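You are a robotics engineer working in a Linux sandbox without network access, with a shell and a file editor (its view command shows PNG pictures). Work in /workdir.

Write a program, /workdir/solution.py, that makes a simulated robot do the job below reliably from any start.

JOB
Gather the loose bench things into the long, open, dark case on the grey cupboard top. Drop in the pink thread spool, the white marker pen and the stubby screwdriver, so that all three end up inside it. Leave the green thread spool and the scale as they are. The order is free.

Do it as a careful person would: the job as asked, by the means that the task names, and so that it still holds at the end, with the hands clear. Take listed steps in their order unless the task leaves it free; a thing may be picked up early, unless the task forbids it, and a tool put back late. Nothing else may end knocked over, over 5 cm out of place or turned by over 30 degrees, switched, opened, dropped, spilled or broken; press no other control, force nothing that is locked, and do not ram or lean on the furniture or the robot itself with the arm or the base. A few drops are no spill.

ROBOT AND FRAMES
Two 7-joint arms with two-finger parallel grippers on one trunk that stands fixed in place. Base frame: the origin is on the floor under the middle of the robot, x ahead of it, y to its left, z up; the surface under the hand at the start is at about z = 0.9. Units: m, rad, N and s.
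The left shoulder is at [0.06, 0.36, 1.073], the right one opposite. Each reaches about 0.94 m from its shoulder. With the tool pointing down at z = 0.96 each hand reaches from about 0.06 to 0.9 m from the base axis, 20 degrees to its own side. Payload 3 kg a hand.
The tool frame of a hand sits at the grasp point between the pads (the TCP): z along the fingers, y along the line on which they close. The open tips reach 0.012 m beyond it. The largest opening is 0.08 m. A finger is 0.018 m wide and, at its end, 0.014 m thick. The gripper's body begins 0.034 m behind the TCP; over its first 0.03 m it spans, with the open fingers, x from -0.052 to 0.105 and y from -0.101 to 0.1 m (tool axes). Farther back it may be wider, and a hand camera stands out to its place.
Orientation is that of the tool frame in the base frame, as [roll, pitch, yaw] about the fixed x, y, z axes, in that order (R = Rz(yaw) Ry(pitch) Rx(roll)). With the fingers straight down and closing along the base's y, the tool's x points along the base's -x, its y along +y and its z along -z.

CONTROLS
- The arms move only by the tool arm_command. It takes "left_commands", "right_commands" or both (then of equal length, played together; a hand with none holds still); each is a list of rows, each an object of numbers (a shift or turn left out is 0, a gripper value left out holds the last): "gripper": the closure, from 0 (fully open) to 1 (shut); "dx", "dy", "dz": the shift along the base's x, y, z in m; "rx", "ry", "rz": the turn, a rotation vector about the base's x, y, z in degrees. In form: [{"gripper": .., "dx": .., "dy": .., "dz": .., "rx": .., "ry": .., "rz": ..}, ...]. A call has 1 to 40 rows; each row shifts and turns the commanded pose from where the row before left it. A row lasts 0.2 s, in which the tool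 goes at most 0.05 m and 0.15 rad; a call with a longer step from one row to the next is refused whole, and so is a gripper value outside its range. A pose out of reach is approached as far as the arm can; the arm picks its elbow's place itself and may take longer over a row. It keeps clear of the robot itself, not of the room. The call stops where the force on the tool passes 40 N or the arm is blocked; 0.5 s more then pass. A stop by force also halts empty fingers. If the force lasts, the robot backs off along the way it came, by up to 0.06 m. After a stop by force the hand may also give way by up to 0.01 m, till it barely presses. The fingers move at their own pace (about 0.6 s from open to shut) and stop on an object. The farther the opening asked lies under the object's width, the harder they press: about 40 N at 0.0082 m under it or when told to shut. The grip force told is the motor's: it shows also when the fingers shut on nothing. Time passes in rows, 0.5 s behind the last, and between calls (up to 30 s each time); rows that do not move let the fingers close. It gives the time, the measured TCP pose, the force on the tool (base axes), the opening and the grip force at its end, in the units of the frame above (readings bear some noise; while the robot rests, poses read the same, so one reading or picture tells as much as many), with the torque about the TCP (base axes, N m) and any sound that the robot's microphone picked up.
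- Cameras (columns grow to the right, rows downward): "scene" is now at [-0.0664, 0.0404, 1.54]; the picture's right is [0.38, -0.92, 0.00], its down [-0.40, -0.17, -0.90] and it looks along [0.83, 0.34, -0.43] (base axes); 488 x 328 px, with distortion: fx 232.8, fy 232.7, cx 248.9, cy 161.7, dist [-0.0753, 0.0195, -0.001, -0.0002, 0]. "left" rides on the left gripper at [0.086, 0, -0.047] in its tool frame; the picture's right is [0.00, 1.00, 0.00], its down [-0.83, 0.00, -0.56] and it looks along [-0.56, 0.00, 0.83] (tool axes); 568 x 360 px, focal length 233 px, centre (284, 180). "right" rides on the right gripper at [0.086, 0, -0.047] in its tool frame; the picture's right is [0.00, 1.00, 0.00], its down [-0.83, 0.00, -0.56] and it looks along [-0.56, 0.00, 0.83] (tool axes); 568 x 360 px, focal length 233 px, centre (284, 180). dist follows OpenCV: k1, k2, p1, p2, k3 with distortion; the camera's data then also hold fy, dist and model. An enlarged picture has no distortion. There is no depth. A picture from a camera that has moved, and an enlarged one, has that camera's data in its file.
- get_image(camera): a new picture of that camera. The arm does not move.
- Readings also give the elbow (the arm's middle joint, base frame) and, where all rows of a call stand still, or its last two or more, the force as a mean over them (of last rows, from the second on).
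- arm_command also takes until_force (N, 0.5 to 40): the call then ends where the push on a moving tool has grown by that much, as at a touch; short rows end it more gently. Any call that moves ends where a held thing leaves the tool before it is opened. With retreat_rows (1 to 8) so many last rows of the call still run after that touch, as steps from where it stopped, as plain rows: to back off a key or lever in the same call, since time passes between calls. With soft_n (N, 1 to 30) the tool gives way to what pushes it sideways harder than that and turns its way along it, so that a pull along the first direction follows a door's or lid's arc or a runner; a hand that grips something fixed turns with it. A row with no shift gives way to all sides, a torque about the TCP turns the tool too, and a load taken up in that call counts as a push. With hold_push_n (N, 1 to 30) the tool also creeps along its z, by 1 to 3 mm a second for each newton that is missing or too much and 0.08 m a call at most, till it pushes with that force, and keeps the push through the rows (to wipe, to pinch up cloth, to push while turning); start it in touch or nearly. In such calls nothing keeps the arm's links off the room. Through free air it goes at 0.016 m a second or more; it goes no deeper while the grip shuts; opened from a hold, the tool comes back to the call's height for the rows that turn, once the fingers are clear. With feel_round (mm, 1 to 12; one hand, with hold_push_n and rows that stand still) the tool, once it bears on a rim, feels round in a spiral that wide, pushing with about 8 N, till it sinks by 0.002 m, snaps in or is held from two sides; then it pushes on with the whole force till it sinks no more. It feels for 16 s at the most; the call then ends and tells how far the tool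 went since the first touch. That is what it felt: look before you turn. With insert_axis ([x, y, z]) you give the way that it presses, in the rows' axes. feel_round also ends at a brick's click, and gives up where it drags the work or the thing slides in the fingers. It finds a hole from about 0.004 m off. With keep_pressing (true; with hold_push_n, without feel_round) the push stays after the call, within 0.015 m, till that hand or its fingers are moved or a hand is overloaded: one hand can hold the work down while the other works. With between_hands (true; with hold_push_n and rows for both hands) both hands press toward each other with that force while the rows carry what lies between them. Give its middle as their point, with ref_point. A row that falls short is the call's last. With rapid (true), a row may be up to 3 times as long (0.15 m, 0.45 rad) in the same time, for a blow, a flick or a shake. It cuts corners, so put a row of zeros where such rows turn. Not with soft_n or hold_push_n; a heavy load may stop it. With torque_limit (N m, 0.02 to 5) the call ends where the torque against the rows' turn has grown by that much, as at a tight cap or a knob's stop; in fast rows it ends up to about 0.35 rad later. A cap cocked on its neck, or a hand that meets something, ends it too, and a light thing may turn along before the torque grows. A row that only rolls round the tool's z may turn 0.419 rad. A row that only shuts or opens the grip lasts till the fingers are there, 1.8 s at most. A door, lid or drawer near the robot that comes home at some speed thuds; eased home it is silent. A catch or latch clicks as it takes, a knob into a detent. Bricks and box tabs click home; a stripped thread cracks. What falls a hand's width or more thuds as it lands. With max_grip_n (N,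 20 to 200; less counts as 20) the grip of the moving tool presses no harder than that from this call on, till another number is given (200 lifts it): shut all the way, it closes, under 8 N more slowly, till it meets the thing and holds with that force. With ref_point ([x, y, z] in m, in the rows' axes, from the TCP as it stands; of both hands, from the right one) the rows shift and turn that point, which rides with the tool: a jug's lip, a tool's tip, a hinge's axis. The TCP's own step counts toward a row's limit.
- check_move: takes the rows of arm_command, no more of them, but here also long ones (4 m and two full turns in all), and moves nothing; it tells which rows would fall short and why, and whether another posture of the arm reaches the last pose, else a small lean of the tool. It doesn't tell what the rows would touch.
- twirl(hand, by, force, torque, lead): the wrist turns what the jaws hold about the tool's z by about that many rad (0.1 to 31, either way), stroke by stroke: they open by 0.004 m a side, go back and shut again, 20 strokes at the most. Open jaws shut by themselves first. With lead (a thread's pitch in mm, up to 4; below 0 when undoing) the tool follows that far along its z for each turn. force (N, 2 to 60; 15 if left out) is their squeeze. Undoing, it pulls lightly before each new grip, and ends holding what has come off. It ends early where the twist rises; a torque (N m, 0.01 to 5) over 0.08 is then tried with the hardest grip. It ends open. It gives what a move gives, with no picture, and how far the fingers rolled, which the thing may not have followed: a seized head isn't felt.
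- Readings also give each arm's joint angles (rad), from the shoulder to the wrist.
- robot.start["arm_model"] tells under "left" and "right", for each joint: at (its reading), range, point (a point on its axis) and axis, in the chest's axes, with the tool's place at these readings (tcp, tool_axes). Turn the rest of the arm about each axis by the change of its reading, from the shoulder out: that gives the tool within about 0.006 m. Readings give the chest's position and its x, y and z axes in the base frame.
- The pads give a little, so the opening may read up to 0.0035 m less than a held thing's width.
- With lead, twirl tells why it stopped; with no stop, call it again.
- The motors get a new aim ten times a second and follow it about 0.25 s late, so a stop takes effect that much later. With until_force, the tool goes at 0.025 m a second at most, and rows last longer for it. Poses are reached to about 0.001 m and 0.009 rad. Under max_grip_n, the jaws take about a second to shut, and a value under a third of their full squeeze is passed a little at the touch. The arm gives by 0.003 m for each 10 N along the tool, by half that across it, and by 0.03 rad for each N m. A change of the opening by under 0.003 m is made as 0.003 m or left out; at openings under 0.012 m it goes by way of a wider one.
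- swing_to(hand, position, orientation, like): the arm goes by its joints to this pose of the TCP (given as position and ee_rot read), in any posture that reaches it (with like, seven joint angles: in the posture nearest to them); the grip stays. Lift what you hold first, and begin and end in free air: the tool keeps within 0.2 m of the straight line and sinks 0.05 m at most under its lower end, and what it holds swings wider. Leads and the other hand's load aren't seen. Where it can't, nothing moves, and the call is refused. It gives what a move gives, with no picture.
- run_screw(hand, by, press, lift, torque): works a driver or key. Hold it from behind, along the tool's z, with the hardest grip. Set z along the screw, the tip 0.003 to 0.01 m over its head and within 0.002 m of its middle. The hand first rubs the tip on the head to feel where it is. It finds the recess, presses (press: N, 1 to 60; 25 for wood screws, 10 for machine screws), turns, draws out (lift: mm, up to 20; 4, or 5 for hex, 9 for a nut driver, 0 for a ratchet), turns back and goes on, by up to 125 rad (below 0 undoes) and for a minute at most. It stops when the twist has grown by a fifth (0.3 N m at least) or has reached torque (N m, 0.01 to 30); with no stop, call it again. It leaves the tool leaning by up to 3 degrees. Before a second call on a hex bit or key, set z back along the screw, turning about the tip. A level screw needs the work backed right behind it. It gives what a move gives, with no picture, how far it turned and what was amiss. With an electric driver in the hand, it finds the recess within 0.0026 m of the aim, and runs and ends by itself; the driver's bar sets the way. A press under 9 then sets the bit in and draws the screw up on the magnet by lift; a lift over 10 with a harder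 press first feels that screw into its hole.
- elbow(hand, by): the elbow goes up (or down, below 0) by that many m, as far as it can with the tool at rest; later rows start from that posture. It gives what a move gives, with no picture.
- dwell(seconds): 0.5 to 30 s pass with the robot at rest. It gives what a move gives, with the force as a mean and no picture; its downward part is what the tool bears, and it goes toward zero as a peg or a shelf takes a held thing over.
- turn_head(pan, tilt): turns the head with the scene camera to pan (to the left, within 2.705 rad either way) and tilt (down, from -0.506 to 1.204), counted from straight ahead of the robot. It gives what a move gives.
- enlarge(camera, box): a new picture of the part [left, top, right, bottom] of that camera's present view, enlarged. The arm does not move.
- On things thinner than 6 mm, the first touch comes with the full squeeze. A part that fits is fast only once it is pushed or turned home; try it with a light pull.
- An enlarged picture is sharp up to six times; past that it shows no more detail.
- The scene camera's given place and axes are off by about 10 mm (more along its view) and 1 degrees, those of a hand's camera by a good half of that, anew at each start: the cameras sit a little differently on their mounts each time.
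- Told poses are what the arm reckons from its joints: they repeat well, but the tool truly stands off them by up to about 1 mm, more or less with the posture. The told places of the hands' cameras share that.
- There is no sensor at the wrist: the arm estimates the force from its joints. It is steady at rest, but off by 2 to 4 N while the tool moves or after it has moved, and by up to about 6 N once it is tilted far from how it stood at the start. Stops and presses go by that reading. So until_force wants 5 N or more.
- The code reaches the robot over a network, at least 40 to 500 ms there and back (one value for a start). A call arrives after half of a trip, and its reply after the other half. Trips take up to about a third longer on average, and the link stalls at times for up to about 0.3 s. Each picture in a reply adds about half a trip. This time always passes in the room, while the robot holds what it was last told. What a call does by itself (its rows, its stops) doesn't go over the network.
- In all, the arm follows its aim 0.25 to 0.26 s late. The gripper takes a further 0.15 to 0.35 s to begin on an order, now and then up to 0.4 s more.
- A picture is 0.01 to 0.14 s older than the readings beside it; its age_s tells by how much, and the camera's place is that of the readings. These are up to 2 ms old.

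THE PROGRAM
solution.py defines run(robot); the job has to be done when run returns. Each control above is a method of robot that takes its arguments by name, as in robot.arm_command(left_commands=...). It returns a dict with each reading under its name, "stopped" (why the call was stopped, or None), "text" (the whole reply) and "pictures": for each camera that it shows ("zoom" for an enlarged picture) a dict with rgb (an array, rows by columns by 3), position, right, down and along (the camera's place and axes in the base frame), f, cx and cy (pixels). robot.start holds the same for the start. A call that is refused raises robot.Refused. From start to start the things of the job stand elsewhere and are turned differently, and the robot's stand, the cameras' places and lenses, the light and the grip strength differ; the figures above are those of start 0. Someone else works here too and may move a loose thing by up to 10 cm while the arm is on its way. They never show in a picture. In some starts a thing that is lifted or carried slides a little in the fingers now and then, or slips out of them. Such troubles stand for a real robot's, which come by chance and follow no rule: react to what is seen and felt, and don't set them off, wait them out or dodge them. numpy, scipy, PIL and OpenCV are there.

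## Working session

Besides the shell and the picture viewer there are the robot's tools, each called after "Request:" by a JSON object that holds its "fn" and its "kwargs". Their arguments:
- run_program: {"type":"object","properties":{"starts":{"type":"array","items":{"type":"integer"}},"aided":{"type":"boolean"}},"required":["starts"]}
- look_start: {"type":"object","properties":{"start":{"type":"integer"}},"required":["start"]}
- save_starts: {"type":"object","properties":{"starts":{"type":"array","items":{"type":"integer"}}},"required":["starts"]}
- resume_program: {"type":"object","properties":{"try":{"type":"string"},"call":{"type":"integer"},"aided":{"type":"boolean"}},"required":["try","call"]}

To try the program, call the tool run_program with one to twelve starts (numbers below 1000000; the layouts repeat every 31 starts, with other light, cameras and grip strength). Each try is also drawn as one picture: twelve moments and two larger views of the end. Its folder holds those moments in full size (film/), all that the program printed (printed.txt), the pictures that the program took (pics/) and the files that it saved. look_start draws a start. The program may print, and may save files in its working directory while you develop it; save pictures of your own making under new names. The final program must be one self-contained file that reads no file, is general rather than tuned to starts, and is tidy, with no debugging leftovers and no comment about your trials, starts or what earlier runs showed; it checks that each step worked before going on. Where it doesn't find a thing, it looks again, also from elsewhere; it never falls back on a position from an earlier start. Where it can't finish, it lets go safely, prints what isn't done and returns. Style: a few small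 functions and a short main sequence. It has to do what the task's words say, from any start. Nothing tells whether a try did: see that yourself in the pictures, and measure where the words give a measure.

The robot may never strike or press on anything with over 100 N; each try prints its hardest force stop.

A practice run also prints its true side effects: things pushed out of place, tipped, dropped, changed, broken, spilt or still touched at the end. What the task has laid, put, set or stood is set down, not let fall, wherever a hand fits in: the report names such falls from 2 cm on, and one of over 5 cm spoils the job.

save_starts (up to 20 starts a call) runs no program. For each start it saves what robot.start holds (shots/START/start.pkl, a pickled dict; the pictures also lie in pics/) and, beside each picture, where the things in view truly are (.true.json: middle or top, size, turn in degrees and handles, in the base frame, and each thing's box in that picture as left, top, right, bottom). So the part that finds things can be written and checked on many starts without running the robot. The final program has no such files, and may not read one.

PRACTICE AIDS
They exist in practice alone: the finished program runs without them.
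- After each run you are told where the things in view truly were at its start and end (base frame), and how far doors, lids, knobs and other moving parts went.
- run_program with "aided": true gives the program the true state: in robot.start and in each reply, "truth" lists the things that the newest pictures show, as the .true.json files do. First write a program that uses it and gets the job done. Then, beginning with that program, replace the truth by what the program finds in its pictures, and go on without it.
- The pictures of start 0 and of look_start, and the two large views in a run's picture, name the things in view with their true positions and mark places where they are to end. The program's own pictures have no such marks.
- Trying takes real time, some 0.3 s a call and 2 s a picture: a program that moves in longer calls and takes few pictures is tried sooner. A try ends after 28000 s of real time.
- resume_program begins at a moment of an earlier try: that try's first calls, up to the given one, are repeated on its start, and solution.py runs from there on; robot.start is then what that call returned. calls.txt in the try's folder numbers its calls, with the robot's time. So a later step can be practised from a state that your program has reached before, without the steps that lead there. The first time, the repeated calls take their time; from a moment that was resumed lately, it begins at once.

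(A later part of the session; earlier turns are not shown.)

```bash
cd /workdir; ls; wc -l solution.py src/*; cp -n solution.py sol_final1.py; [ -d src_v5 ] || cp -r src src_v5; cat src/4_plan.py
```

```text
__pycache__
dev
pics
runs
shots
solution.py
src
src_v1
src_v2
src_v3
src_v4
start0
  1088 solution.py
   116 src/1_shapes.py
   221 src/2_arm.py
   330 src/3_eyes.py
   257 src/4_plan.py
   167 src/5_main.py
  2179 total
# ---------------------------------------------------------------- choosing grasps and releases

Grasp = namedtuple("Grasp", "cost name hand pose opening")
Nudge = namedtuple("Nudge", "cost name hand pose shift")
Release = namedtuple("Release", "cost pose")
Past = namedtuple("Past", "filled tried")   # where loads were let go, and the poses of earlier grasps and pushes
DETOUR = 8.0                                # cost of passing a thing to the other hand by way of the top
TIGHT = 12.0                                # where every grasp costs more, a push is considered
HOPELESS = 20.0                             # cost of a thing that no grasp reaches
INNER_TOP = ((0.58, -0.3), (0.9, 0.2))      # things are pushed no farther out than this, far from the edges


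def tilt_grid(degrees, azimuths):
    """Tilt vectors that lean the fingers by these angles toward these azimuths."""
    return np.array([(0.0, 0.0)] + [lean(np.radians(d), a) for d in degrees for a in azimuths])


def with_rolls(tilts, count):
    rolls = np.linspace(-np.pi, np.pi, count, endpoint=False)
    return np.array([(0, 0, 0, *tilt, roll) for tilt in tilts for roll in rolls])


def grasp_turns(thing):
    """Poses whose fingers close across the thing's axis, and nearly level."""
    if standing(thing):
        poses = with_rolls(tilt_grid((8, 16, 24, 32, 40, 48), np.radians(np.arange(0, 360, 15))), 36)
        return poses[np.abs(axes_of(poses)[:, 2, 1]) < 0.3]
    leans = np.radians([(a, b) for a in (0, 6, -6, 12, -12, 20, -20, 28, -28, 36, -36)
                        for b in (0, 5, -5, 10, -10, 16, -16)])
    tilts = leans[:, :1] * np.cross(UP, thing.axis)[:2] + leans[:, 1:] * thing.axis[:2]
    axis = Rotation.from_rotvec(-np.c_[tilts, np.zeros(len(tilts))]).apply(thing.axis)
    rolls = np.arctan2(axis[:, 1], axis[:, 0])
    return np.array([(0, 0, 0, *tilt, roll + flip) for tilt, roll in zip(tilts, rolls) for flip in (0, np.pi)])


def in_room(points):
    return ((points[..., :2] > ROOM[0]) & (points[..., :2] < ROOM[1])).all((-1, -2))


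def unlikeness(poses, pose):
    """About 1 for poses that are 3 cm or 25 degrees from the pose."""
    shift, turn = poses[..., :3] - pose[:3], axes_of(poses) - axes_of(pose)
    return (shift ** 2).sum(-1) / 0.03 ** 2 + (turn ** 2).sum((-1, -2)) / 0.6 ** 2


def staleness(poses, tried):
    """A cost on poses like those that were tried before."""
    return sum(3 * np.exp(-unlikeness(poses, pose)) for pose in tried)


def grasps(hand, thing, others, tried=()):
    """The ways in which this hand can come straight down on the thing, the best first."""
    turns = grasp_turns(thing)
    axes = axes_of(turns)
    places = HOLDS[thing.name] if standing(thing) or thing.name != "pink spool" else (0.0,)
    near = [t for t in others if plan_distance(t, thing.centre) < 0.2] or others
    found = []
    for play in (0.017, 0.010, 0.006):
        opening = round(2 * (radius(thing.name) + play), 4)
        points = hand_points(opening)
        lowest = (axes[:, 2] @ points.T).min(1)
        for hold in places:
            spot = thing.centre + hold * thing.axis
            back = np.maximum(TOP + 0.002 - spot[2] - lowest, 0) / -axes[:, 2, 2]
            poses = np.c_[spot - back[:, None] * axes[..., 2], turns[:, 3:]]
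            cost = (strain(hand, poses[:, :3], axes, 0.06) + (np.hypot(*turns[:, 3:5].T) / 0.6) ** 2
                    + (axes[:, 2, 1] / 0.18) ** 2 + short(-axes[:, 2] @ SIGHT, 0.8, 0.2) + short(-back, -0.005, 0.003)
                    + short(play, 0.017, 0.008) + ((hold - places[0]) / 0.03) ** 2
                    + short(SIDE[hand] * spot[1], -0.05, 0.1) + staleness(poses, tried))
            keep = np.isfinite(cost) & (back < 0.0105)
            spots = placed(points, poses[keep])
            gap = clearance(spots, near)
            cost = cost[keep] + short(gap, 0.017, 0.007)
            free = in_room(spots) & (gap > 0.002)
            found += [Grasp(c, thing.name, hand, pose, opening) for c, pose in zip(cost[free], poses[keep][free])]
    return sorted(found, key=lambda grasp: grasp.cost)


def in_hand(thing, pose):
    """The thing in the tool frame."""
    axes = axes_of(pose)
    return Thing(thing.name, (thing.centre - pose[:3]) @ axes, thing.axis @ axes)


def carried(held, pose):
    """The held thing in the base frame."""
    axes = axes_of(pose)
    return Thing(held.name, pose[:3] + axes @ held.centre, axes @ held.axis)


def release_opening(name):
    return round(2 * radius(name) + 0.02, 4)


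def release_height(poses, held, case):
    """The lowest TCP height at which the hand clears the case and its contents, and whether it is within the room."""
    spots = placed(hand_points(release_opening(held.name)), poses)
    distance = plan_distance(case, spots)
    need = np.where(np.abs(distance + WALL / 2) < 0.016, RIM + 0.009, np.where(distance < 0, TOP + 0.045, TOP + 0.055))
    return poses[:, 2] + (need - spots[..., 2]).max(-1), in_room(spots)


def extents(held, axes, case):
    """For each turn of the tool, how far the held thing reaches from its middle along the case's axes, both ways."""
    axis = (axes @ held.axis @ box_frame(case))[..., None]
    places, radii = np.array(PROFILES[held.name]).T
    bulge = np.sqrt(1 - np.minimum(axis ** 2, 1)) * radii
    return (axis * places - bulge).min(-1), (axis * places + bulge).max(-1)


def drop_spots(hand, held, axes, case, filled):
    """For each turn of the tool, the best TCP over the case, away from the filled places, and its cost."""
    inner = np.array(BOXES["case"][:2]) / 2 - WALL
    low, high = extents(held, axes, case)
    spots = np.array(list(product(np.linspace(-0.12, 0.12, 21), np.linspace(-0.03, 0.03, 11))))
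    margin = np.minimum(inner - spots - high[:, None, :2], inner + spots + low[:, None, :2]).min(-1)
    centres = case.centre * (1, 1, 0) + spots @ box_frame(case)[:, :2].T + (RIM + 0.02) * UP
    crowding = sum(np.exp(-(np.linalg.norm((centres - other)[:, :2], axis=1) / 0.06) ** 2) for other in filled)
    turn, spot = np.nonzero(margin > 0.012)
    tcp = centres[spot] - (axes @ held.centre)[turn]
    cost = np.full(margin.shape, np.inf)
    cost[turn, spot] = strain(hand, tcp, axes[turn], 0.05) + short(margin[turn, spot], 0.025, 0.012)
    cost += crowding + (spots[:, 0] / 0.3) ** 2
    return centres[cost.argmin(1)] - axes @ held.centre, cost.min(1)


def best_release(hand, held, case, filled):
    """The best pose from which the held thing falls into the case, or None."""
    azimuths = bearing(hand, case.centre) + np.radians([0, 14, -14, 30, -30, 55, -55])
    poses = with_rolls(tilt_grid((10, 20, 28, 35, 42, 49, 56), azimuths), 48)
    poses[:, :3], cost = drop_spots(hand, held, axes_of(poses), case, filled)
    poses, cost = poses[np.isfinite(cost)], cost[np.isfinite(cost)]
    if not len(poses):
        return None
    axes = axes_of(poses)
    poses[:, 2], allowed = release_height(poses, held, case)
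    bottom = poses[:, 2] + (axes @ held.centre + extents(held, axes, case)[0])[:, 2]
    poses[:, 2] += np.maximum(TOP + 0.045 - bottom, 0)
    height = poses[:, 2] + axes[:, 2] @ (held.centre + HOLDS[held.name][0] * held.axis) - RIM
    steep = (axes[:, 2] @ held.axis / 0.5) ** 2 * (half_length(held.name) > 0.03)     # a long thing is to land flat
    cost += 2 + height / 0.03 + (np.hypot(*poses[:, 3:5].T) / 0.8) ** 2 + steep
    cost[~allowed | np.isinf(strain(hand, poses[:, :3], axes, 0.0))] = np.inf
    return Release(cost.min(), unwound(hand, poses[cost.argmin()])) if np.isfinite(cost.min()) else None


def varied(options, thing, count):
    """The best grasps that differ in how the thing would lie in the hand."""
    chosen, seen = [], []
    for grasp in options[:600]:
        held = in_hand(thing, grasp.pose)
        if all(abs(held.axis @ old.axis) < 0.97 or np.linalg.norm(held.centre - old.centre) > 0.015 for old in seen):
            chosen.append(grasp)
            seen.append(held)
        if len(chosen) == count:
            break
    return chosen


def best_grasp(hand, thing, scene, past):
    """The grasp that does best together with its release; without one in reach it costs a detour."""
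    best = None
    for grasp in varied(grasps(hand, thing, others_than(thing.name, scene), past.tried), thing, 5):
        if best and grasp.cost + 1.5 > best.cost:
            break
        release = best_release(hand, in_hand(thing, grasp.pose), scene["case"], past.filled)
        cost = grasp.cost + (release.cost if release else DETOUR)
        if not best or cost < best.cost:
            best = grasp._replace(cost=cost, pose=unwound(hand, grasp.pose))
    return best


def free_spot(hand, held, taken_at, others):
    """A pose that sets the held thing down as it was taken, where both hands reach it well."""
    spots = [(x, y, turn) for x in np.linspace(0.6, 0.76, 7) for y in np.linspace(-0.12, 0.16, 11)
             for turn in np.radians([0, 30, -30, 60, -60, 90, -90])]
    poses = np.array([(x, y, taken_at[2], *turned(taken_at[3:5], turn), taken_at[5] + turn) for x, y, turn in spots])
    room = clearance(placed(skin(held), poses), others)
    gap = clearance(placed(hand_points(OPEN), poses), others)
    cost = (strain(hand, poses[:, :3], axes_of(poses), 0.06) + short(room, 0.08, 0.03) + short(gap, 0.025, 0.008)
            + np.hypot(poses[:, 0] - 0.67, poses[:, 1] + 0.04 * SIDE[hand]) / 0.1 + 0.2 * np.abs(np.array(spots)[:, 2]))
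    cost[np.minimum(room, gap) < 0.008] = np.inf
    return unwound(hand, poses[cost.argmin()]) if np.isfinite(cost.min()) else taken_at


def pushes(thing):
    """Ways to push the thing: the point touched, the direction, and the thing's turn for each metre."""
    if standing(thing):
        return [(thing.centre - radius(thing.name) * way, way, 0.0)
                for way in (turned([1, 0, 0], a) for a in np.radians(np.arange(0, 360, 30)))]
    places, radii = zip(*PROFILES[thing.name])
    axis, rests_at, found = unit(thing.axis * (1, 1, 0)), HOLDS[thing.name][0], []
    for sign in (1, -1):
        found.append((thing.centre - sign * places[-1] * axis, sign * axis, 0.0))
        way = sign * np.cross(UP, axis)
        for place in np.linspace(-0.7, 0.7, 5) * places[-1]:
            lever = place - rests_at
            found.append((thing.centre + place * axis - np.interp(place, places, radii) * way, way,
                          sign * lever / (lever ** 2 + 0.03 ** 2)))
    return found


def pushed(thing, point, shift, turn):
    """The thing after the point touched has been shifted, and the thing turned about it."""
    return Thing(thing.name, point + shift + turned(thing.centre - point, turn), turned(thing.axis, turn))


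def awkwardness(thing, others):
    """The cost of the easiest grasp; less, too, the farther the thing is from the rest and the nearer the robot."""
    easiest = min([HOPELESS] + [grasp.cost for hand in SIDE for grasp in grasps(hand, thing, others)[:1]])
    return easiest + 20 * thing.centre[0] - 40 * sum(min(plan_distance(t, thing.centre), 0.12) for t in others)


def best_stroke(hand, thing, others, point, shift, tried):
    """The best pose from which the shut fingers come down behind the point and push it by shift."""
    way, points = unit(shift), hand_points(0.0)
    poses = with_rolls(tilt_grid((10, 20, 32, 44), np.radians(np.arange(0, 360, 30))), 24)
    axes = axes_of(poses)
    poses[:, :2] = (point - 0.024 * way - 0.008 * axes[..., 2])[:, :2]
    poses[:, 2] = TOP + 0.003 - (axes[:, 2] @ points.T).min(1)
    shift = shift + 0.012 * way
    cost = np.maximum(*[strain(hand, poses[:, :3] + share * shift, axes, 0.06) for share in (0, 1)])
    keep = np.isfinite(cost) & (poses[:, 2] < TOP + 0.019)
    spots = placed(points, poses[keep])
    gap = np.min([clearance(spots + share * shift, others) for share in (0, 0.5, 1)], axis=0)
    cost = (cost + (np.hypot(*poses[:, 3:5].T) / 0.6) ** 2 + staleness(poses, tried))[keep] + short(gap, 0.017, 0.006)
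    cost[(np.minimum(gap, clearance(spots, [thing])) < 0.004) | ~in_room(spots) | ~in_room(spots + shift)] = np.inf
    if np.isfinite(cost).any():
        return Nudge(cost.min(), thing.name, hand, unwound(hand, poses[keep][cost.argmin()]), np.r_[shift, 0, 0, 0])
    return None


def best_nudge(hands, thing, others, tried):
    """The best push that gets a hemmed-in thing to where a hand can take it."""
    outcomes, best, present = [], None, awkwardness(thing, others)
    for (point, way, turn), reach in product(pushes(thing), (0.025, 0.05, 0.075)):
        course = [pushed(thing, point, step * way, step * turn) for step in np.linspace(0, reach, 4)]
        gaps = [clearance(rings(t, PROFILES[t.name] + ((0.0, 0.0),)), others) for t in course]
        outside = [np.abs(np.clip(t.centre[:2], *INNER_TOP) - t.centre[:2]).sum() for t in course]
        if min(gaps[1:]) > min(gaps[0] - 0.002, 0.012) and outside[-1] < outside[0] + 0.01 and abs(reach * turn) < 1:
            outcomes.append((TIGHT + awkwardness(course[-1], others) - present + 20 * reach, point, reach * way))
    for cost, point, shift in sorted(outcomes, key=lambda outcome: outcome[0]):
        if cost > TIGHT or (best and cost > best.cost):
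            break
        for stroke in filter(None, (best_stroke(hand, thing, others, point, shift, tried) for hand in hands)):
            if not best or stroke.cost + cost < best.cost:
                best = stroke._replace(cost=stroke.cost + cost)
                best_nudge.out=pushed(thing,point,shift,[t for p,w,t in pushes(thing) if np.allclose(p,point) and np.allclose(w,unit(shift))][0]*np.linalg.norm(shift)) #DEV
    return best


def best_move(hands, names, scene, past):
    """The best grasp or push of one of these things by one of these hands, or None."""
    moves = [grasp for name in names for hand in hands if (grasp := best_grasp(hand, scene[name], scene, past))]
    if all(grasp.cost > TIGHT for grasp in moves):
        moves += filter(None, (best_nudge(hands, scene[name], others_than(name, scene), past.tried) for name in names))
    return min(moves, key=lambda move: move.cost + 0.7 * WANTED.index(move.name), default=None)
```

```bash
cd /workdir; cat src/1_shapes.py src/5_main.py
```

```text
"""Gather the pink spool, the marker pen and the stubby screwdriver into the open case.

In each round the hand cameras survey the top, by fitting the things' outlines, and look into
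the case.  Then one thing is fetched: its grasp and its release are chosen together, so that
the hand stays in reach and clear of everything else.  A step that fails ends the round.
"""
from collections import namedtuple
from contextlib import suppress
from functools import lru_cache
from itertools import product

import cv2
import numpy as np
from scipy.optimize import minimize
from scipy.spatial.transform import Rotation

# ---------------------------------------------------------------- shapes

TOP = 0.9                                   # height of the cupboard top
UP = np.array([0.0, 0.0, 1.0])
WANTED = ("marker pen", "screwdriver", "pink spool")
NAMES = ("case", "scale", "green spool", "pink spool", "screwdriver", "marker pen")
BOXES = {"top": (0.63, 0.82, 0.0), "case": (0.31, 0.105, 0.086), "scale": (0.17, 0.22, 0.018)}
WALL = 0.004                                # thickness of the case's walls
RIM = TOP + BOXES["case"][2]
# Round things: (place along the axis, radius).
PROFILES = {
    "marker pen": ((-0.0675, 0.009), (0.0675, 0.009)),
    "screwdriver": ((-0.0475, 0.008), (-0.042, 0.017), (-0.022, 0.0175), (-0.007, 0.014),
                    (0.005, 0.014), (0.006, 0.003), (0.0475, 0.003)),
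    "pink spool": ((-0.0215, 0.014), (0.0215, 0.014)),
    "green spool": ((-0.0215, 0.014), (0.0215, 0.014)),
}
# Where along its axis a thing may be taken, the best place first.
HOLDS = {"marker pen": (0.0, -0.018, 0.018, -0.035, 0.035, -0.05, 0.05), "screwdriver": (-0.026,),
         "pink spool": (0.003, 0.013)}
CIRCLE = np.array([(np.cos(a), np.sin(a)) for a in np.radians(np.arange(0, 360, 30))])

Thing = namedtuple("Thing", "name centre axis")


def unit(v):
    return v / np.maximum(np.linalg.norm(v, axis=-1, keepdims=True), 1e-9)


def radius(name):
    return max(r for _, r in PROFILES[name])


def half_length(name):
    return BOXES[name][0] / 2 if name in BOXES else PROFILES[name][-1][0]


def standing(thing):
    return abs(thing.axis[2]) > 0.7


def turned(vector, angle):
    """The vector turned about the vertical."""
    c, s = np.cos(angle), np.sin(angle)
    return np.array([c * vector[0] - s * vector[1], s * vector[0] + c * vector[1], *vector[2:]])


def box_frame(box):
    """Columns: along the box, across it, up."""
    return np.array([box.axis, turned(box.axis, np.pi / 2), UP]).T


def rings(thing, profile):
    """Points round the thing's axis, one ring for each entry of the profile."""
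    x, y, z = thing.axis
    across = unit(np.array([0, z, -y] if standing(thing) else [y, -x, 0]))
    ring = CIRCLE @ [across, np.array([(0, -z, y), (z, 0, -x), (-y, x, 0)]) @ across]
    return np.concatenate([thing.centre + s * thing.axis + r * ring for s, r in profile])


def skin(thing):
    return rings(thing, PROFILES[thing.name])


def plan_distance(thing, points):
    """Distance of points from the thing's outline as seen from above, below 0 within it."""
    dx, dy = points[..., 0] - thing.centre[0], points[..., 1] - thing.centre[1]
    if standing(thing):
        return np.hypot(dx, dy) - radius(thing.name)
    along = dx * thing.axis[0] + dy * thing.axis[1]
    across = np.abs(dy * thing.axis[0] - dx * thing.axis[1])
    if thing.name in BOXES:
        length, width, _ = BOXES[thing.name]
        return np.maximum(np.abs(along) - length / 2, across - width / 2)
    places, radii = zip(*PROFILES[thing.name])
    return np.maximum(np.abs(along) - places[-1], across - np.interp(along, places, radii))


def displacement(thing, other):
    """How far the ends of a thing lie from those of the other, whichever way round."""
    swing = half_length(thing.name) * np.linalg.norm(np.cross(thing.axis, other.axis))
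    return np.linalg.norm(thing.centre - other.centre) + swing


def others_than(name, scene):
    return [thing for thing in scene.values() if thing.name not in (name, "top")]


def top_of(thing):
    if thing.name in BOXES:
        return TOP + BOXES[thing.name][2]
    return thing.centre[2] + (half_length(thing.name) if standing(thing) else radius(thing.name))


def clearance(points, things):
    """Least distance of each set of points from the things."""
    gaps = [np.maximum(plan_distance(t, points), points[..., 2] - top_of(t)).min(-1) for t in things]
    return np.min(gaps, axis=0)


# ---------------------------------------------------------------- the job

ROUNDS = 18                                 # attempts for all three things together
LOOKOUTS = ((0.62, 0.2), (0.62, -0.25), (0.92, 0.25), (0.92, -0.25))


def holds(arm, name):
    """Whether the fingers stand as far apart as the thing is thick."""
    return 0.9 * radius(name) < arm.width < 2 * radius(name) + 0.008


def calibrate(arm):
    """Find how the camera sits on its mount, with the open fingers held up before the wall."""
    for tilt in (0.55, 0.8, 0.35):
        if not arm.mount:
            arm.go(home(arm.hand, tilt))
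            arm.mount = mount_error(arm.picture())
    arm.go(home(arm.hand))


def look_down(arms, place):
    """A view from straight above the place, or from as near that as the arm gets."""
    arm = arms["left" if place[1] > -0.05 else "right"]
    with suppress(Blocked):
        arm.travel(overlook(arm.hand, np.array(place)))
    view = look(arm)
    arm.withdraw()
    return view


def survey(arms, packed, thorough):
    """Find the things on the top and note in packed those in the case; what is missing is looked for from elsewhere."""
    for arm in arms.values():
        arm.withdraw()
        if not arm.mount:
            calibrate(arm)
    views, lookouts = [look(arm) for arm in arms.values()], list(LOOKOUTS)
    while not (case := search(views, "case", WORKTOP, 0.55)):
        if not lookouts:
            return {}
        views.append(look_down(arms, lookouts.pop(0)))
    views.append(look_down(arms, case.centre))
    packed |= contents(views[-1], case)
    scene = find_things(views, packed)
    while lookouts and (thorough or set(NAMES) - set(scene) - packed):
        views.append(look_down(arms, lookouts.pop(0)))
        scene = find_things(views, packed)
    packed -= set(scene)
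    return scene


def approach(arm, scene, past, move):
    """Hover over the thing and plan anew from close by, until that changes little."""
    arm.travel(raised(move.pose, 0.1))
    for _ in range(3):
        former, move = move, refresh(look(arm), scene, move.name) and best_move([arm.hand], [move.name], scene, past)
        if not move:
            raise Blocked(f"from close by, the {former.name} is gone or out of reach")
        arm.travel(raised(move.pose, 0.1))
        if unlikeness(move.pose, former.pose) < 3:
            break
    return move


def pick_up(arm, thing, scene, grasp):
    """Come down on the thing and grip it, checking on the way that it stays where it was."""
    arm.grip(grasp.opening)
    arm.go(raised(grasp.pose, 0.05))
    if not in_place(look(arm), thing, scene):
        raise Blocked(f"the {thing.name} is not where it was")
    if arm.follow(grasp.pose, until_force=9):
        raise Blocked(f"the fingers met something on the way to the {thing.name}")
    if thing.name == "marker pen" and not in_place(look(arm), thing, scene):    # the grip cannot tell where it is held
        raise Blocked(f"the {thing.name} is not where it was")
    arm.grip(0.0)
    if not holds(arm, thing.name):
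        arm.grip(grasp.opening)
        raise Blocked(f"the fingers missed the {thing.name}")


def carry(arm, held, scene, past):
    """Bring the held thing to just above the pose in which it is to be let go, and tell that pose."""
    release = best_release(arm.hand, held, scene["case"], past.filled)
    if not release:
        raise Blocked(f"the {arm.hand} arm cannot bring the {held.name} to the case")
    arm.travel(raised(release.pose, 0.05), others_than(held.name, scene), skin(held), TOP + 0.05)
    return release.pose


def drop_in(arm, held, scene, past):
    """Carry the held thing over the case, make sure that the case is still there, and let go low in it."""
    pose = carry(arm, held, scene, past)
    if not in_place(look(arm, skin(held)), scene["case"], {}):
        arm.travel(overlook(arm.hand, scene["case"].centre), load=skin(held))
        if not (case := search([look(arm, skin(held))], "case", WORKTOP, 0.55, [scene["case"]])):
            raise Blocked("the case is not where it was")
        scene["case"] = case
        pose = carry(arm, held, scene, past)
    arm.go(raised(pose, 0.025))
    if arm.follow(pose, until_force=9) and arm.pose[2] > pose[2] + 0.008:
        raise Blocked(f"the {held.name} met something over the case")
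    arm.grip(release_opening(held.name))
    past.filled.append(carried(held, arm.pose).centre)


def set_down(arm, held, scene, taken_at):
    """Put the held thing down on a free spot, or else where it was taken."""
    others = others_than(held.name, scene)
    for spot in (free_spot(arm.hand, held, taken_at, others), taken_at):
        with suppress(Blocked):
            arm.travel(raised(spot, 0.03), others, skin(held), TOP + 0.025)
            arm.follow(spot, until_force=7)
            break
    arm.grip(release_opening(held.name))


def fetch(arm, scene, past, grasp):
    """Bring a thing into the case, or else back onto the top."""
    pick_up(arm, scene[grasp.name], scene, grasp)
    held = in_hand(scene[grasp.name], arm.pose)
    try:
        drop_in(arm, held, scene, past)
    finally:
        if holds(arm, held.name):
            set_down(arm, held, scene, grasp.pose)


def push(arm, nudge):
    """Push a hemmed-in thing into the open with the shut fingers."""
    arm.grip(0.0)
    arm.go(raised(nudge.pose, 0.04))
    if arm.follow(nudge.pose, until_force=9) or arm.follow(nudge.pose + nudge.shift, until_force=9):
        raise Blocked(f"the fingers met something firm by the {nudge.name}")


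def advance(arms, scene, past):
    """Take the next step with one of the things that still lie outside; False if there is none to take."""
    move = "case" in scene and best_move(SIDE, [name for name in WANTED if name in scene], scene, past)
    if not move:
        return False
    arm = arms[move.hand]
    try:
        move = approach(arm, scene, past, move)
        if isinstance(move, Nudge):
            push(arm, move)
        else:
            fetch(arm, scene, past, move)
    finally:
        past.tried.append(move.pose)
    return True


def run(robot):
    """Survey and fetch in turn, until nothing that is wanted lies outside the case."""
    arms = {hand: Arm(robot, hand) for hand in SIDE}
    past, packed, misses = Past([], []), set(), 0
    for attempt in range(ROUNDS + 1):
        try:
            scene = survey(arms, packed, thorough=misses > 1)
            if attempt == ROUNDS or not advance(arms, scene, past):
                break
            misses = 0
        except (Blocked, robot.Refused) as why:
            misses += 1
            print(f"Looking again: {why}.")
    missing = [name for name in WANTED if name not in packed]
    print(f"Not done: not seen in the case: {', '.join(missing)}." if missing else "All three things are in the case.")
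```

```bash
cd /workdir; cat src/2_arm.py; cat dev/wall.py; cat dev/both.sh; cat dev/build.sh
```

```text
# ---------------------------------------------------------------- the arms

SIDE = {"left": 1, "right": -1}
DOWN = np.diag([-1.0, 1.0, -1.0])           # the tool's axes with the fingers straight down
OPEN = 0.08
STRETCH = 0.712                             # shoulder to wrist, with the elbow nearly straight
ROLL_RANGE = (-3.4, 1.85)                   # of the last joint, short of its stops
UPRIGHT = [0.05, -0.4, 0.0, 1.75, 0.0, 1.5, -0.3]   # joint angles of the home posture
CAMERA = np.array([0.086, 0.0, -0.047])     # the hand camera's place and view in the tool frame
SIGHT = np.array([-0.56, 0.0, 0.83])
ROOM = np.array([[0.25, -0.48], [1.07, 0.48]])   # the hands keep within this, off walls and shelf
HAND_BOXES = (((-0.026, 0.026), (-0.102, 0.102), (-0.11, -0.034)),     # body
              ((-0.052, -0.026), (-0.018, 0.018), (-0.08, -0.04)),     # box on its back
              ((0.026, 0.108), (-0.015, 0.015), (-0.095, -0.038)),     # camera
              ((-0.06, 0.06), (-0.09, 0.09), (-0.16, -0.11)))          # wrist

# A pose is six numbers: the TCP, the tilt (a level rotation vector) and the roll before the tilt.


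def axes_of(poses):
    poses = np.asarray(poses, float)
    flat = poses.reshape(-1, 6)
    tilt = Rotation.from_rotvec(np.c_[flat[:, 3:5], np.zeros(len(flat))])
    roll = Rotation.from_rotvec(flat[:, 5:] * UP)
    return ((tilt * roll).as_matrix() @ DOWN).reshape(poses.shape[:-1] + (3, 3))


def lean(angle, azimuth):
    """The tilt that leans the fingers by this angle toward this azimuth."""
    return angle * np.array([np.sin(azimuth), -np.cos(azimuth)])


def placed(points, poses):
    """Points of the tool frame in the base frame, for each pose."""
    return points @ np.swapaxes(axes_of(poses), -1, -2) + np.asarray(poses)[..., None, :3]


def finger_boxes(opening):
    gap = opening / 2
    return [((-half, half), sorted((side * (gap + inner), side * (gap + outer))), span)
            for side in (1, -1)
            for half, inner, outer, span in ((0.009, 0.0, 0.014, (-0.012, 0.012)),
                                             (0.0105, 0.008, 0.026, (-0.034, -0.012)))]


def box_points(box, step):
    grid = np.stack(np.meshgrid(*[np.linspace(a, b, int((b - a) / step) + 2) for a, b in box]), -1)
    outer = np.ones(grid.shape[:3], bool)
    outer[1:-1, 1:-1, 1:-1] = False
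    return grid[outer]


@lru_cache(None)
def hand_points(opening):
    return np.concatenate([box_points(box, 0.012) for box in finger_boxes(opening)] +
                          [box_points(box, 0.03 if box[2][1] < -0.1 else 0.016) for box in HAND_BOXES])


def shoulder(hand):
    return np.array([0.06, 0.36 * SIDE[hand], 1.073])


def bearing(hand, places):
    offset = places[..., :2] - shoulder(hand)[:2]
    return np.arctan2(offset[..., 1], offset[..., 0])


def wrist_of(hand, places, axes):
    """The wrist's centre and the last joint's angle, with the elbow above the arm's line."""
    along = axes[..., 2]
    forearm = unit(places - 0.207 * along - shoulder(hand)) - 0.2 * UP
    out = unit(forearm - (forearm * along).sum(-1, keepdims=True) * along)
    roll = SIDE[hand] * np.arctan2(-(out * axes[..., 1]).sum(-1), -(out * axes[..., 0]).sum(-1))
    middle = np.mean(ROLL_RANGE)
    return places - 0.207 * along - 0.088 * out, (roll - middle + np.pi) % (2 * np.pi) - np.pi + middle


def strain(hand, places, axes, rise):
    """How awkward poses are for the arm, also when raised by rise; infinite where out of reach."""
    wrist, roll = wrist_of(hand, places, axes)
    stretch = np.maximum(*[np.linalg.norm(wrist + lift * UP - shoulder(hand), axis=-1) for lift in (0, rise)])
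    possible = (stretch < STRETCH) & (roll > ROLL_RANGE[0]) & (roll < ROLL_RANGE[1]) & (wrist[..., 2] > TOP + 0.12)
    return np.where(possible, short(STRETCH - stretch, 0.02, 0.02) + 0.05 * np.abs(roll), np.inf)


def short(value, wanted, scale):
    """A cost that grows as the value falls short of what is wanted."""
    return (np.maximum(wanted - value, 0) / scale) ** 2


def unwound(hand, pose):
    """The pose with its roll counted the way round that the last joint allows."""
    roll = bearing(hand, pose) + SIDE[hand] * wrist_of(hand, pose[:3], axes_of(pose))[1]
    return np.r_[pose[:5], pose[5] + 2 * np.pi * np.round((roll - pose[5]) / (2 * np.pi))]


def raised(pose, by):
    return pose + np.r_[0, 0, by, 0, 0, 0]


def drawn_in(hand, pose):
    """The pose, drawn toward the shoulder as far as the arm's reach demands."""
    pose = pose.copy()
    offset = wrist_of(hand, pose[:3], axes_of(pose))[0] - shoulder(hand)
    excess = np.hypot(*offset[:2]) - np.sqrt(STRETCH ** 2 - offset[2] ** 2)
    pose[:2] -= max(excess, 0) * unit(offset[:2])
    return pose


def home(hand, tilt=0.2):
    """The pose of rest, whose camera overlooks the whole top."""
    heading = -0.3 * SIDE[hand]
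    return np.array([0.48, 0.34 * SIDE[hand], 1.36, *lean(tilt, heading), heading])


def overlook(hand, place):
    """A pose whose camera looks straight down on the place."""
    heading = bearing(hand, place)
    pose = np.r_[0, 0, 0, lean(0.5, heading), heading + np.pi]
    pose[:3] = np.r_[place[:2], TOP + 0.33] - axes_of(pose) @ CAMERA
    return unwound(hand, pose)


def between(start, goal, shift=0.03, turn=0.11):
    """Evenly spaced poses after start up to goal, each a row apart."""
    change = goal - start
    count = max(np.linalg.norm(change[:3]) / shift, (np.hypot(*change[3:5]) + abs(change[5])) / turn, 1)
    return np.linspace(start, goal, int(np.ceil(count)) + 1)[1:]


def least_height(poses, points, things, gap, floor):
    """The lowest TCP height at which the points stay above floor and clear of the things."""
    spots = placed(points, poses)
    need = np.full(spots.shape[:-1], floor)
    for thing in things:
        need = np.where(plan_distance(thing, spots) < gap, np.maximum(need, top_of(thing) + gap), need)
    return poses[:, 2] + (need - spots[..., 2]).max(-1)


class Blocked(Exception):
    """A move did not get where it was to go."""


class Arm:
    """One arm: its latest readings and its moves."""

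    def __init__(self, robot, hand):
        self.robot, self.hand, self.reply, self.mount = robot, hand, robot.start, None

    @property
    def width(self):
        return self.reply[f"{self.hand}_width"]

    @property
    def pose(self):
        place = np.array(self.reply[f"{self.hand}_position"])
        axes = Rotation.from_euler("xyz", self.reply[f"{self.hand}_ee_rot"]).as_matrix()
        normal = np.cross(-UP, axes[:, 2])
        tilt = unit(normal) * np.arctan2(np.linalg.norm(normal), -axes[2, 2])
        level = Rotation.from_rotvec(-tilt).as_matrix() @ axes @ DOWN
        roll = np.arctan2(level[1, 0], level[0, 0])
        near = bearing(self.hand, place) + SIDE[self.hand] * self.reply[f"{self.hand}_joint angles"][6]
        return np.r_[place, tilt[:2], near + (roll - near + np.pi) % (2 * np.pi) - np.pi]

    def picture(self):
        return self.robot.get_image(camera=self.hand)["pictures"][self.hand]

    def command(self, rows, **options):
        self.reply = self.robot.arm_command(**{f"{self.hand}_commands": rows}, **options)
        return self.reply["stopped"]

    def grip(self, opening):
        self.command([{"gripper": float(np.clip(1 - opening / OPEN, 0, 1))}])

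    def follow(self, *stations, **options):
        """Go straight from station to station; tells why the arm stopped on the way, if it did."""
        poses = [self.pose]
        for station in stations:
            poses.extend(between(poses[-1], station))
        axes = axes_of(poses)
        turns = Rotation.from_matrix(axes[1:] @ np.swapaxes(axes[:-1], 1, 2)).as_rotvec(degrees=True)
        steps = np.c_[np.diff(poses, axis=0)[:, :3], turns]
        rows = [dict(zip(("dx", "dy", "dz", "rx", "ry", "rz"), step)) for step in steps.tolist()]
        for first in range(0, len(rows), 40):
            if self.command(rows[first:first + 40], **options):
                return self.reply["stopped"]
        return None

    def go(self, *stations):
        """Follow the stations and make sure of arriving at the last."""
        for attempt in (stations, stations[-1:], stations[-1:]):
            stopped = self.follow(*attempt)
            error = np.abs(self.pose - stations[-1])
            if stopped or (error[:3].max() < 0.002 and error[3:].max() < 0.02):
                break
        if stopped or error[:3].max() > 0.008 or error[3:].max() > 0.06:
            raise Blocked(f"the {self.hand} arm fell short: {stopped or 'out of reach'}")

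    def travel(self, goal, things=(), load=np.zeros((0, 3)), floor=RIM + 0.025):
        """Rise, cross above the floor level and the things, and end at the goal or over it."""
        line = np.vstack([self.pose, between(self.pose, goal, 0.02, 0.1)])
        need = least_height(line, np.vstack([hand_points(OPEN), load]), things, 0.025, floor)
        apart = np.abs(np.arange(len(line))[:, None] - np.arange(len(line)))
        line[:, 2] = np.maximum(line[:, 2], (need - 0.015 * apart).max(1))
        self.go(*[drawn_in(self.hand, pose) for pose in (*between(self.pose, line[0]), *line[1:])])

    def withdraw(self):
        """Rise, swing home with the elbow upright, and open the fingers."""
        rest = home(self.hand)
        if np.abs(self.pose - rest).max() > 0.02:
            self.travel(self.pose, floor=RIM + 0.1)
            orientation = Rotation.from_matrix(axes_of(rest)).as_euler("xyz").tolist()
            with suppress(self.robot.Refused):
                self.reply = self.robot.swing_to(hand=self.hand, position=rest[:3].tolist(),
                                                 orientation=orientation, like=UPRIGHT)
            if np.abs(self.pose - rest).max() > 0.02:
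                self.travel(rest)
        if self.width < OPEN - 0.002:
            self.grip(OPEN)


from vis import *
import collections
def layouts():
    if not os.path.exists('/tmp/layouts.pkl'):
        D={}
        for d in RUNS:
            s=int(d.split('start')[1])%31
            if s in D: continue
            L=pickle.load(open(d+'/log.pkl','rb')); T={**truths(L[:6]),**fixed_of(d)}
            if {'case','scale','green spool'}<=set(T): D[s]={n:tuple(T[n]) for n in('case','scale','green spool')}
        pickle.dump(D,open('/tmp/layouts.pkl','wb'))
    return {s:{n:Thing(*t) for n,t in S.items()} for s,S in sorted(pickle.load(open('/tmp/layouts.pkl','rb')).items())}
def against(S,n,rng):
    c=S['case']
    while 1:
        p=np.array([rng.uniform(.53,.8),rng.uniform(-.2,.3),0.]); g=c.centre+c.axis*rng.uniform(-.13,.13); way=unit((g-p)*(1,1,0))
        a=turned(way,np.pi/2+rng.normal(0,.6)+np.pi*rng.integers(2)); t=Thing(n,np.r_[p[:2],TOP+radius(n)],a); gap=rng.uniform(0,.012)
        pts=lambda t:rings(t,PROFILES[n]+((0,0),)+tuple((s*half_length(n),radius(n)*(n!='screwdriver')) for s in(-.6,-.3,.3,.6)))
        if min(plan_distance(o,pts(t)).min() for o in S.values())<0.03: continue
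        while plan_distance(c,pts(t)).min()>gap: t=t._replace(centre=t.centre+0.001*way)
        if min(plan_distance(o,pts(t)).min() for o in S.values())>-0.001 and t.centre[1]<.32: return t
def solve(S,n):
    S=dict(S); steps=[]; past=Past([],[])
    for _ in range(6):
        m=best_move(SIDE,[n],S,past)
        if not m: return steps+['STUCK']
        if isinstance(m,Nudge): S[n]=best_nudge.out; past.tried.append(m.pose); steps.append('n%.0f/%.0f'%(m.cost,np.linalg.norm(m.shift)*1000)); continue
        held=in_hand(S[n],m.pose)
        if best_release(m.hand,held,S['case'],[]): return steps+['%.1f'%m.cost]
        S[n]=carried(held,free_spot(m.hand,held,m.pose,others_than(n,S))); steps.append('relay')
    return steps+['LOOP']
if __name__=='__main__':
  C=collections.Counter(); t0=time.time()
  for s,S in list(layouts().items())[int(sys.argv[1])::2]:
    for k,n in enumerate(WANTED):
        if len(sys.argv)>3 and sys.argv[3] not in n: continue
        t=against(S,n,np.random.default_rng(s*3+k+1000*int(sys.argv[2]))); st=solve({**S,n:t},n); C[n,st[-1] if st[-1].isupper() else 'ok%d'%(len(st)-1)]+=1
        if st[-1].isupper() or len(st)>2: print(s,n,'dist %.0f'%(1000*plan_distance(S['case'],t.centre)),'angle %.0f'%np.degrees(np.arccos(abs(t.axis@S['case'].axis))),'along %.0f'%(1000*(t.centre-S['case'].centre)@S['case'].axis),t.centre[:2]*100,*st,flush=True)
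  print(sorted(C.items()),'%.0fs'%(time.time()-t0))
cd /workdir/dev; s=$1; shift; (python3 $s 0 "$@" > /tmp/p1.txt 2>&1 & python3 $s 1 "$@" > /tmp/p2.txt 2>&1; wait); cat /tmp/p1.txt /tmp/p2.txt
cd /workdir; cat src/1_shapes.py src/2_arm.py src/3_eyes.py src/4_plan.py src/5_main.py $1 | grep -v '#DEV' | python3 -c "
import sys,re; s=sys.stdin.read(); s=re.sub(r'\n*(# -{20,})',r'\n\n\n\1',s); print(re.sub(r'\n{4,}','\n\n\n',s).replace('Rotation\n\n\n#','Rotation\n\n#').rstrip())" > solution.py; python3 -c "import solution"; wc -l solution.py
```

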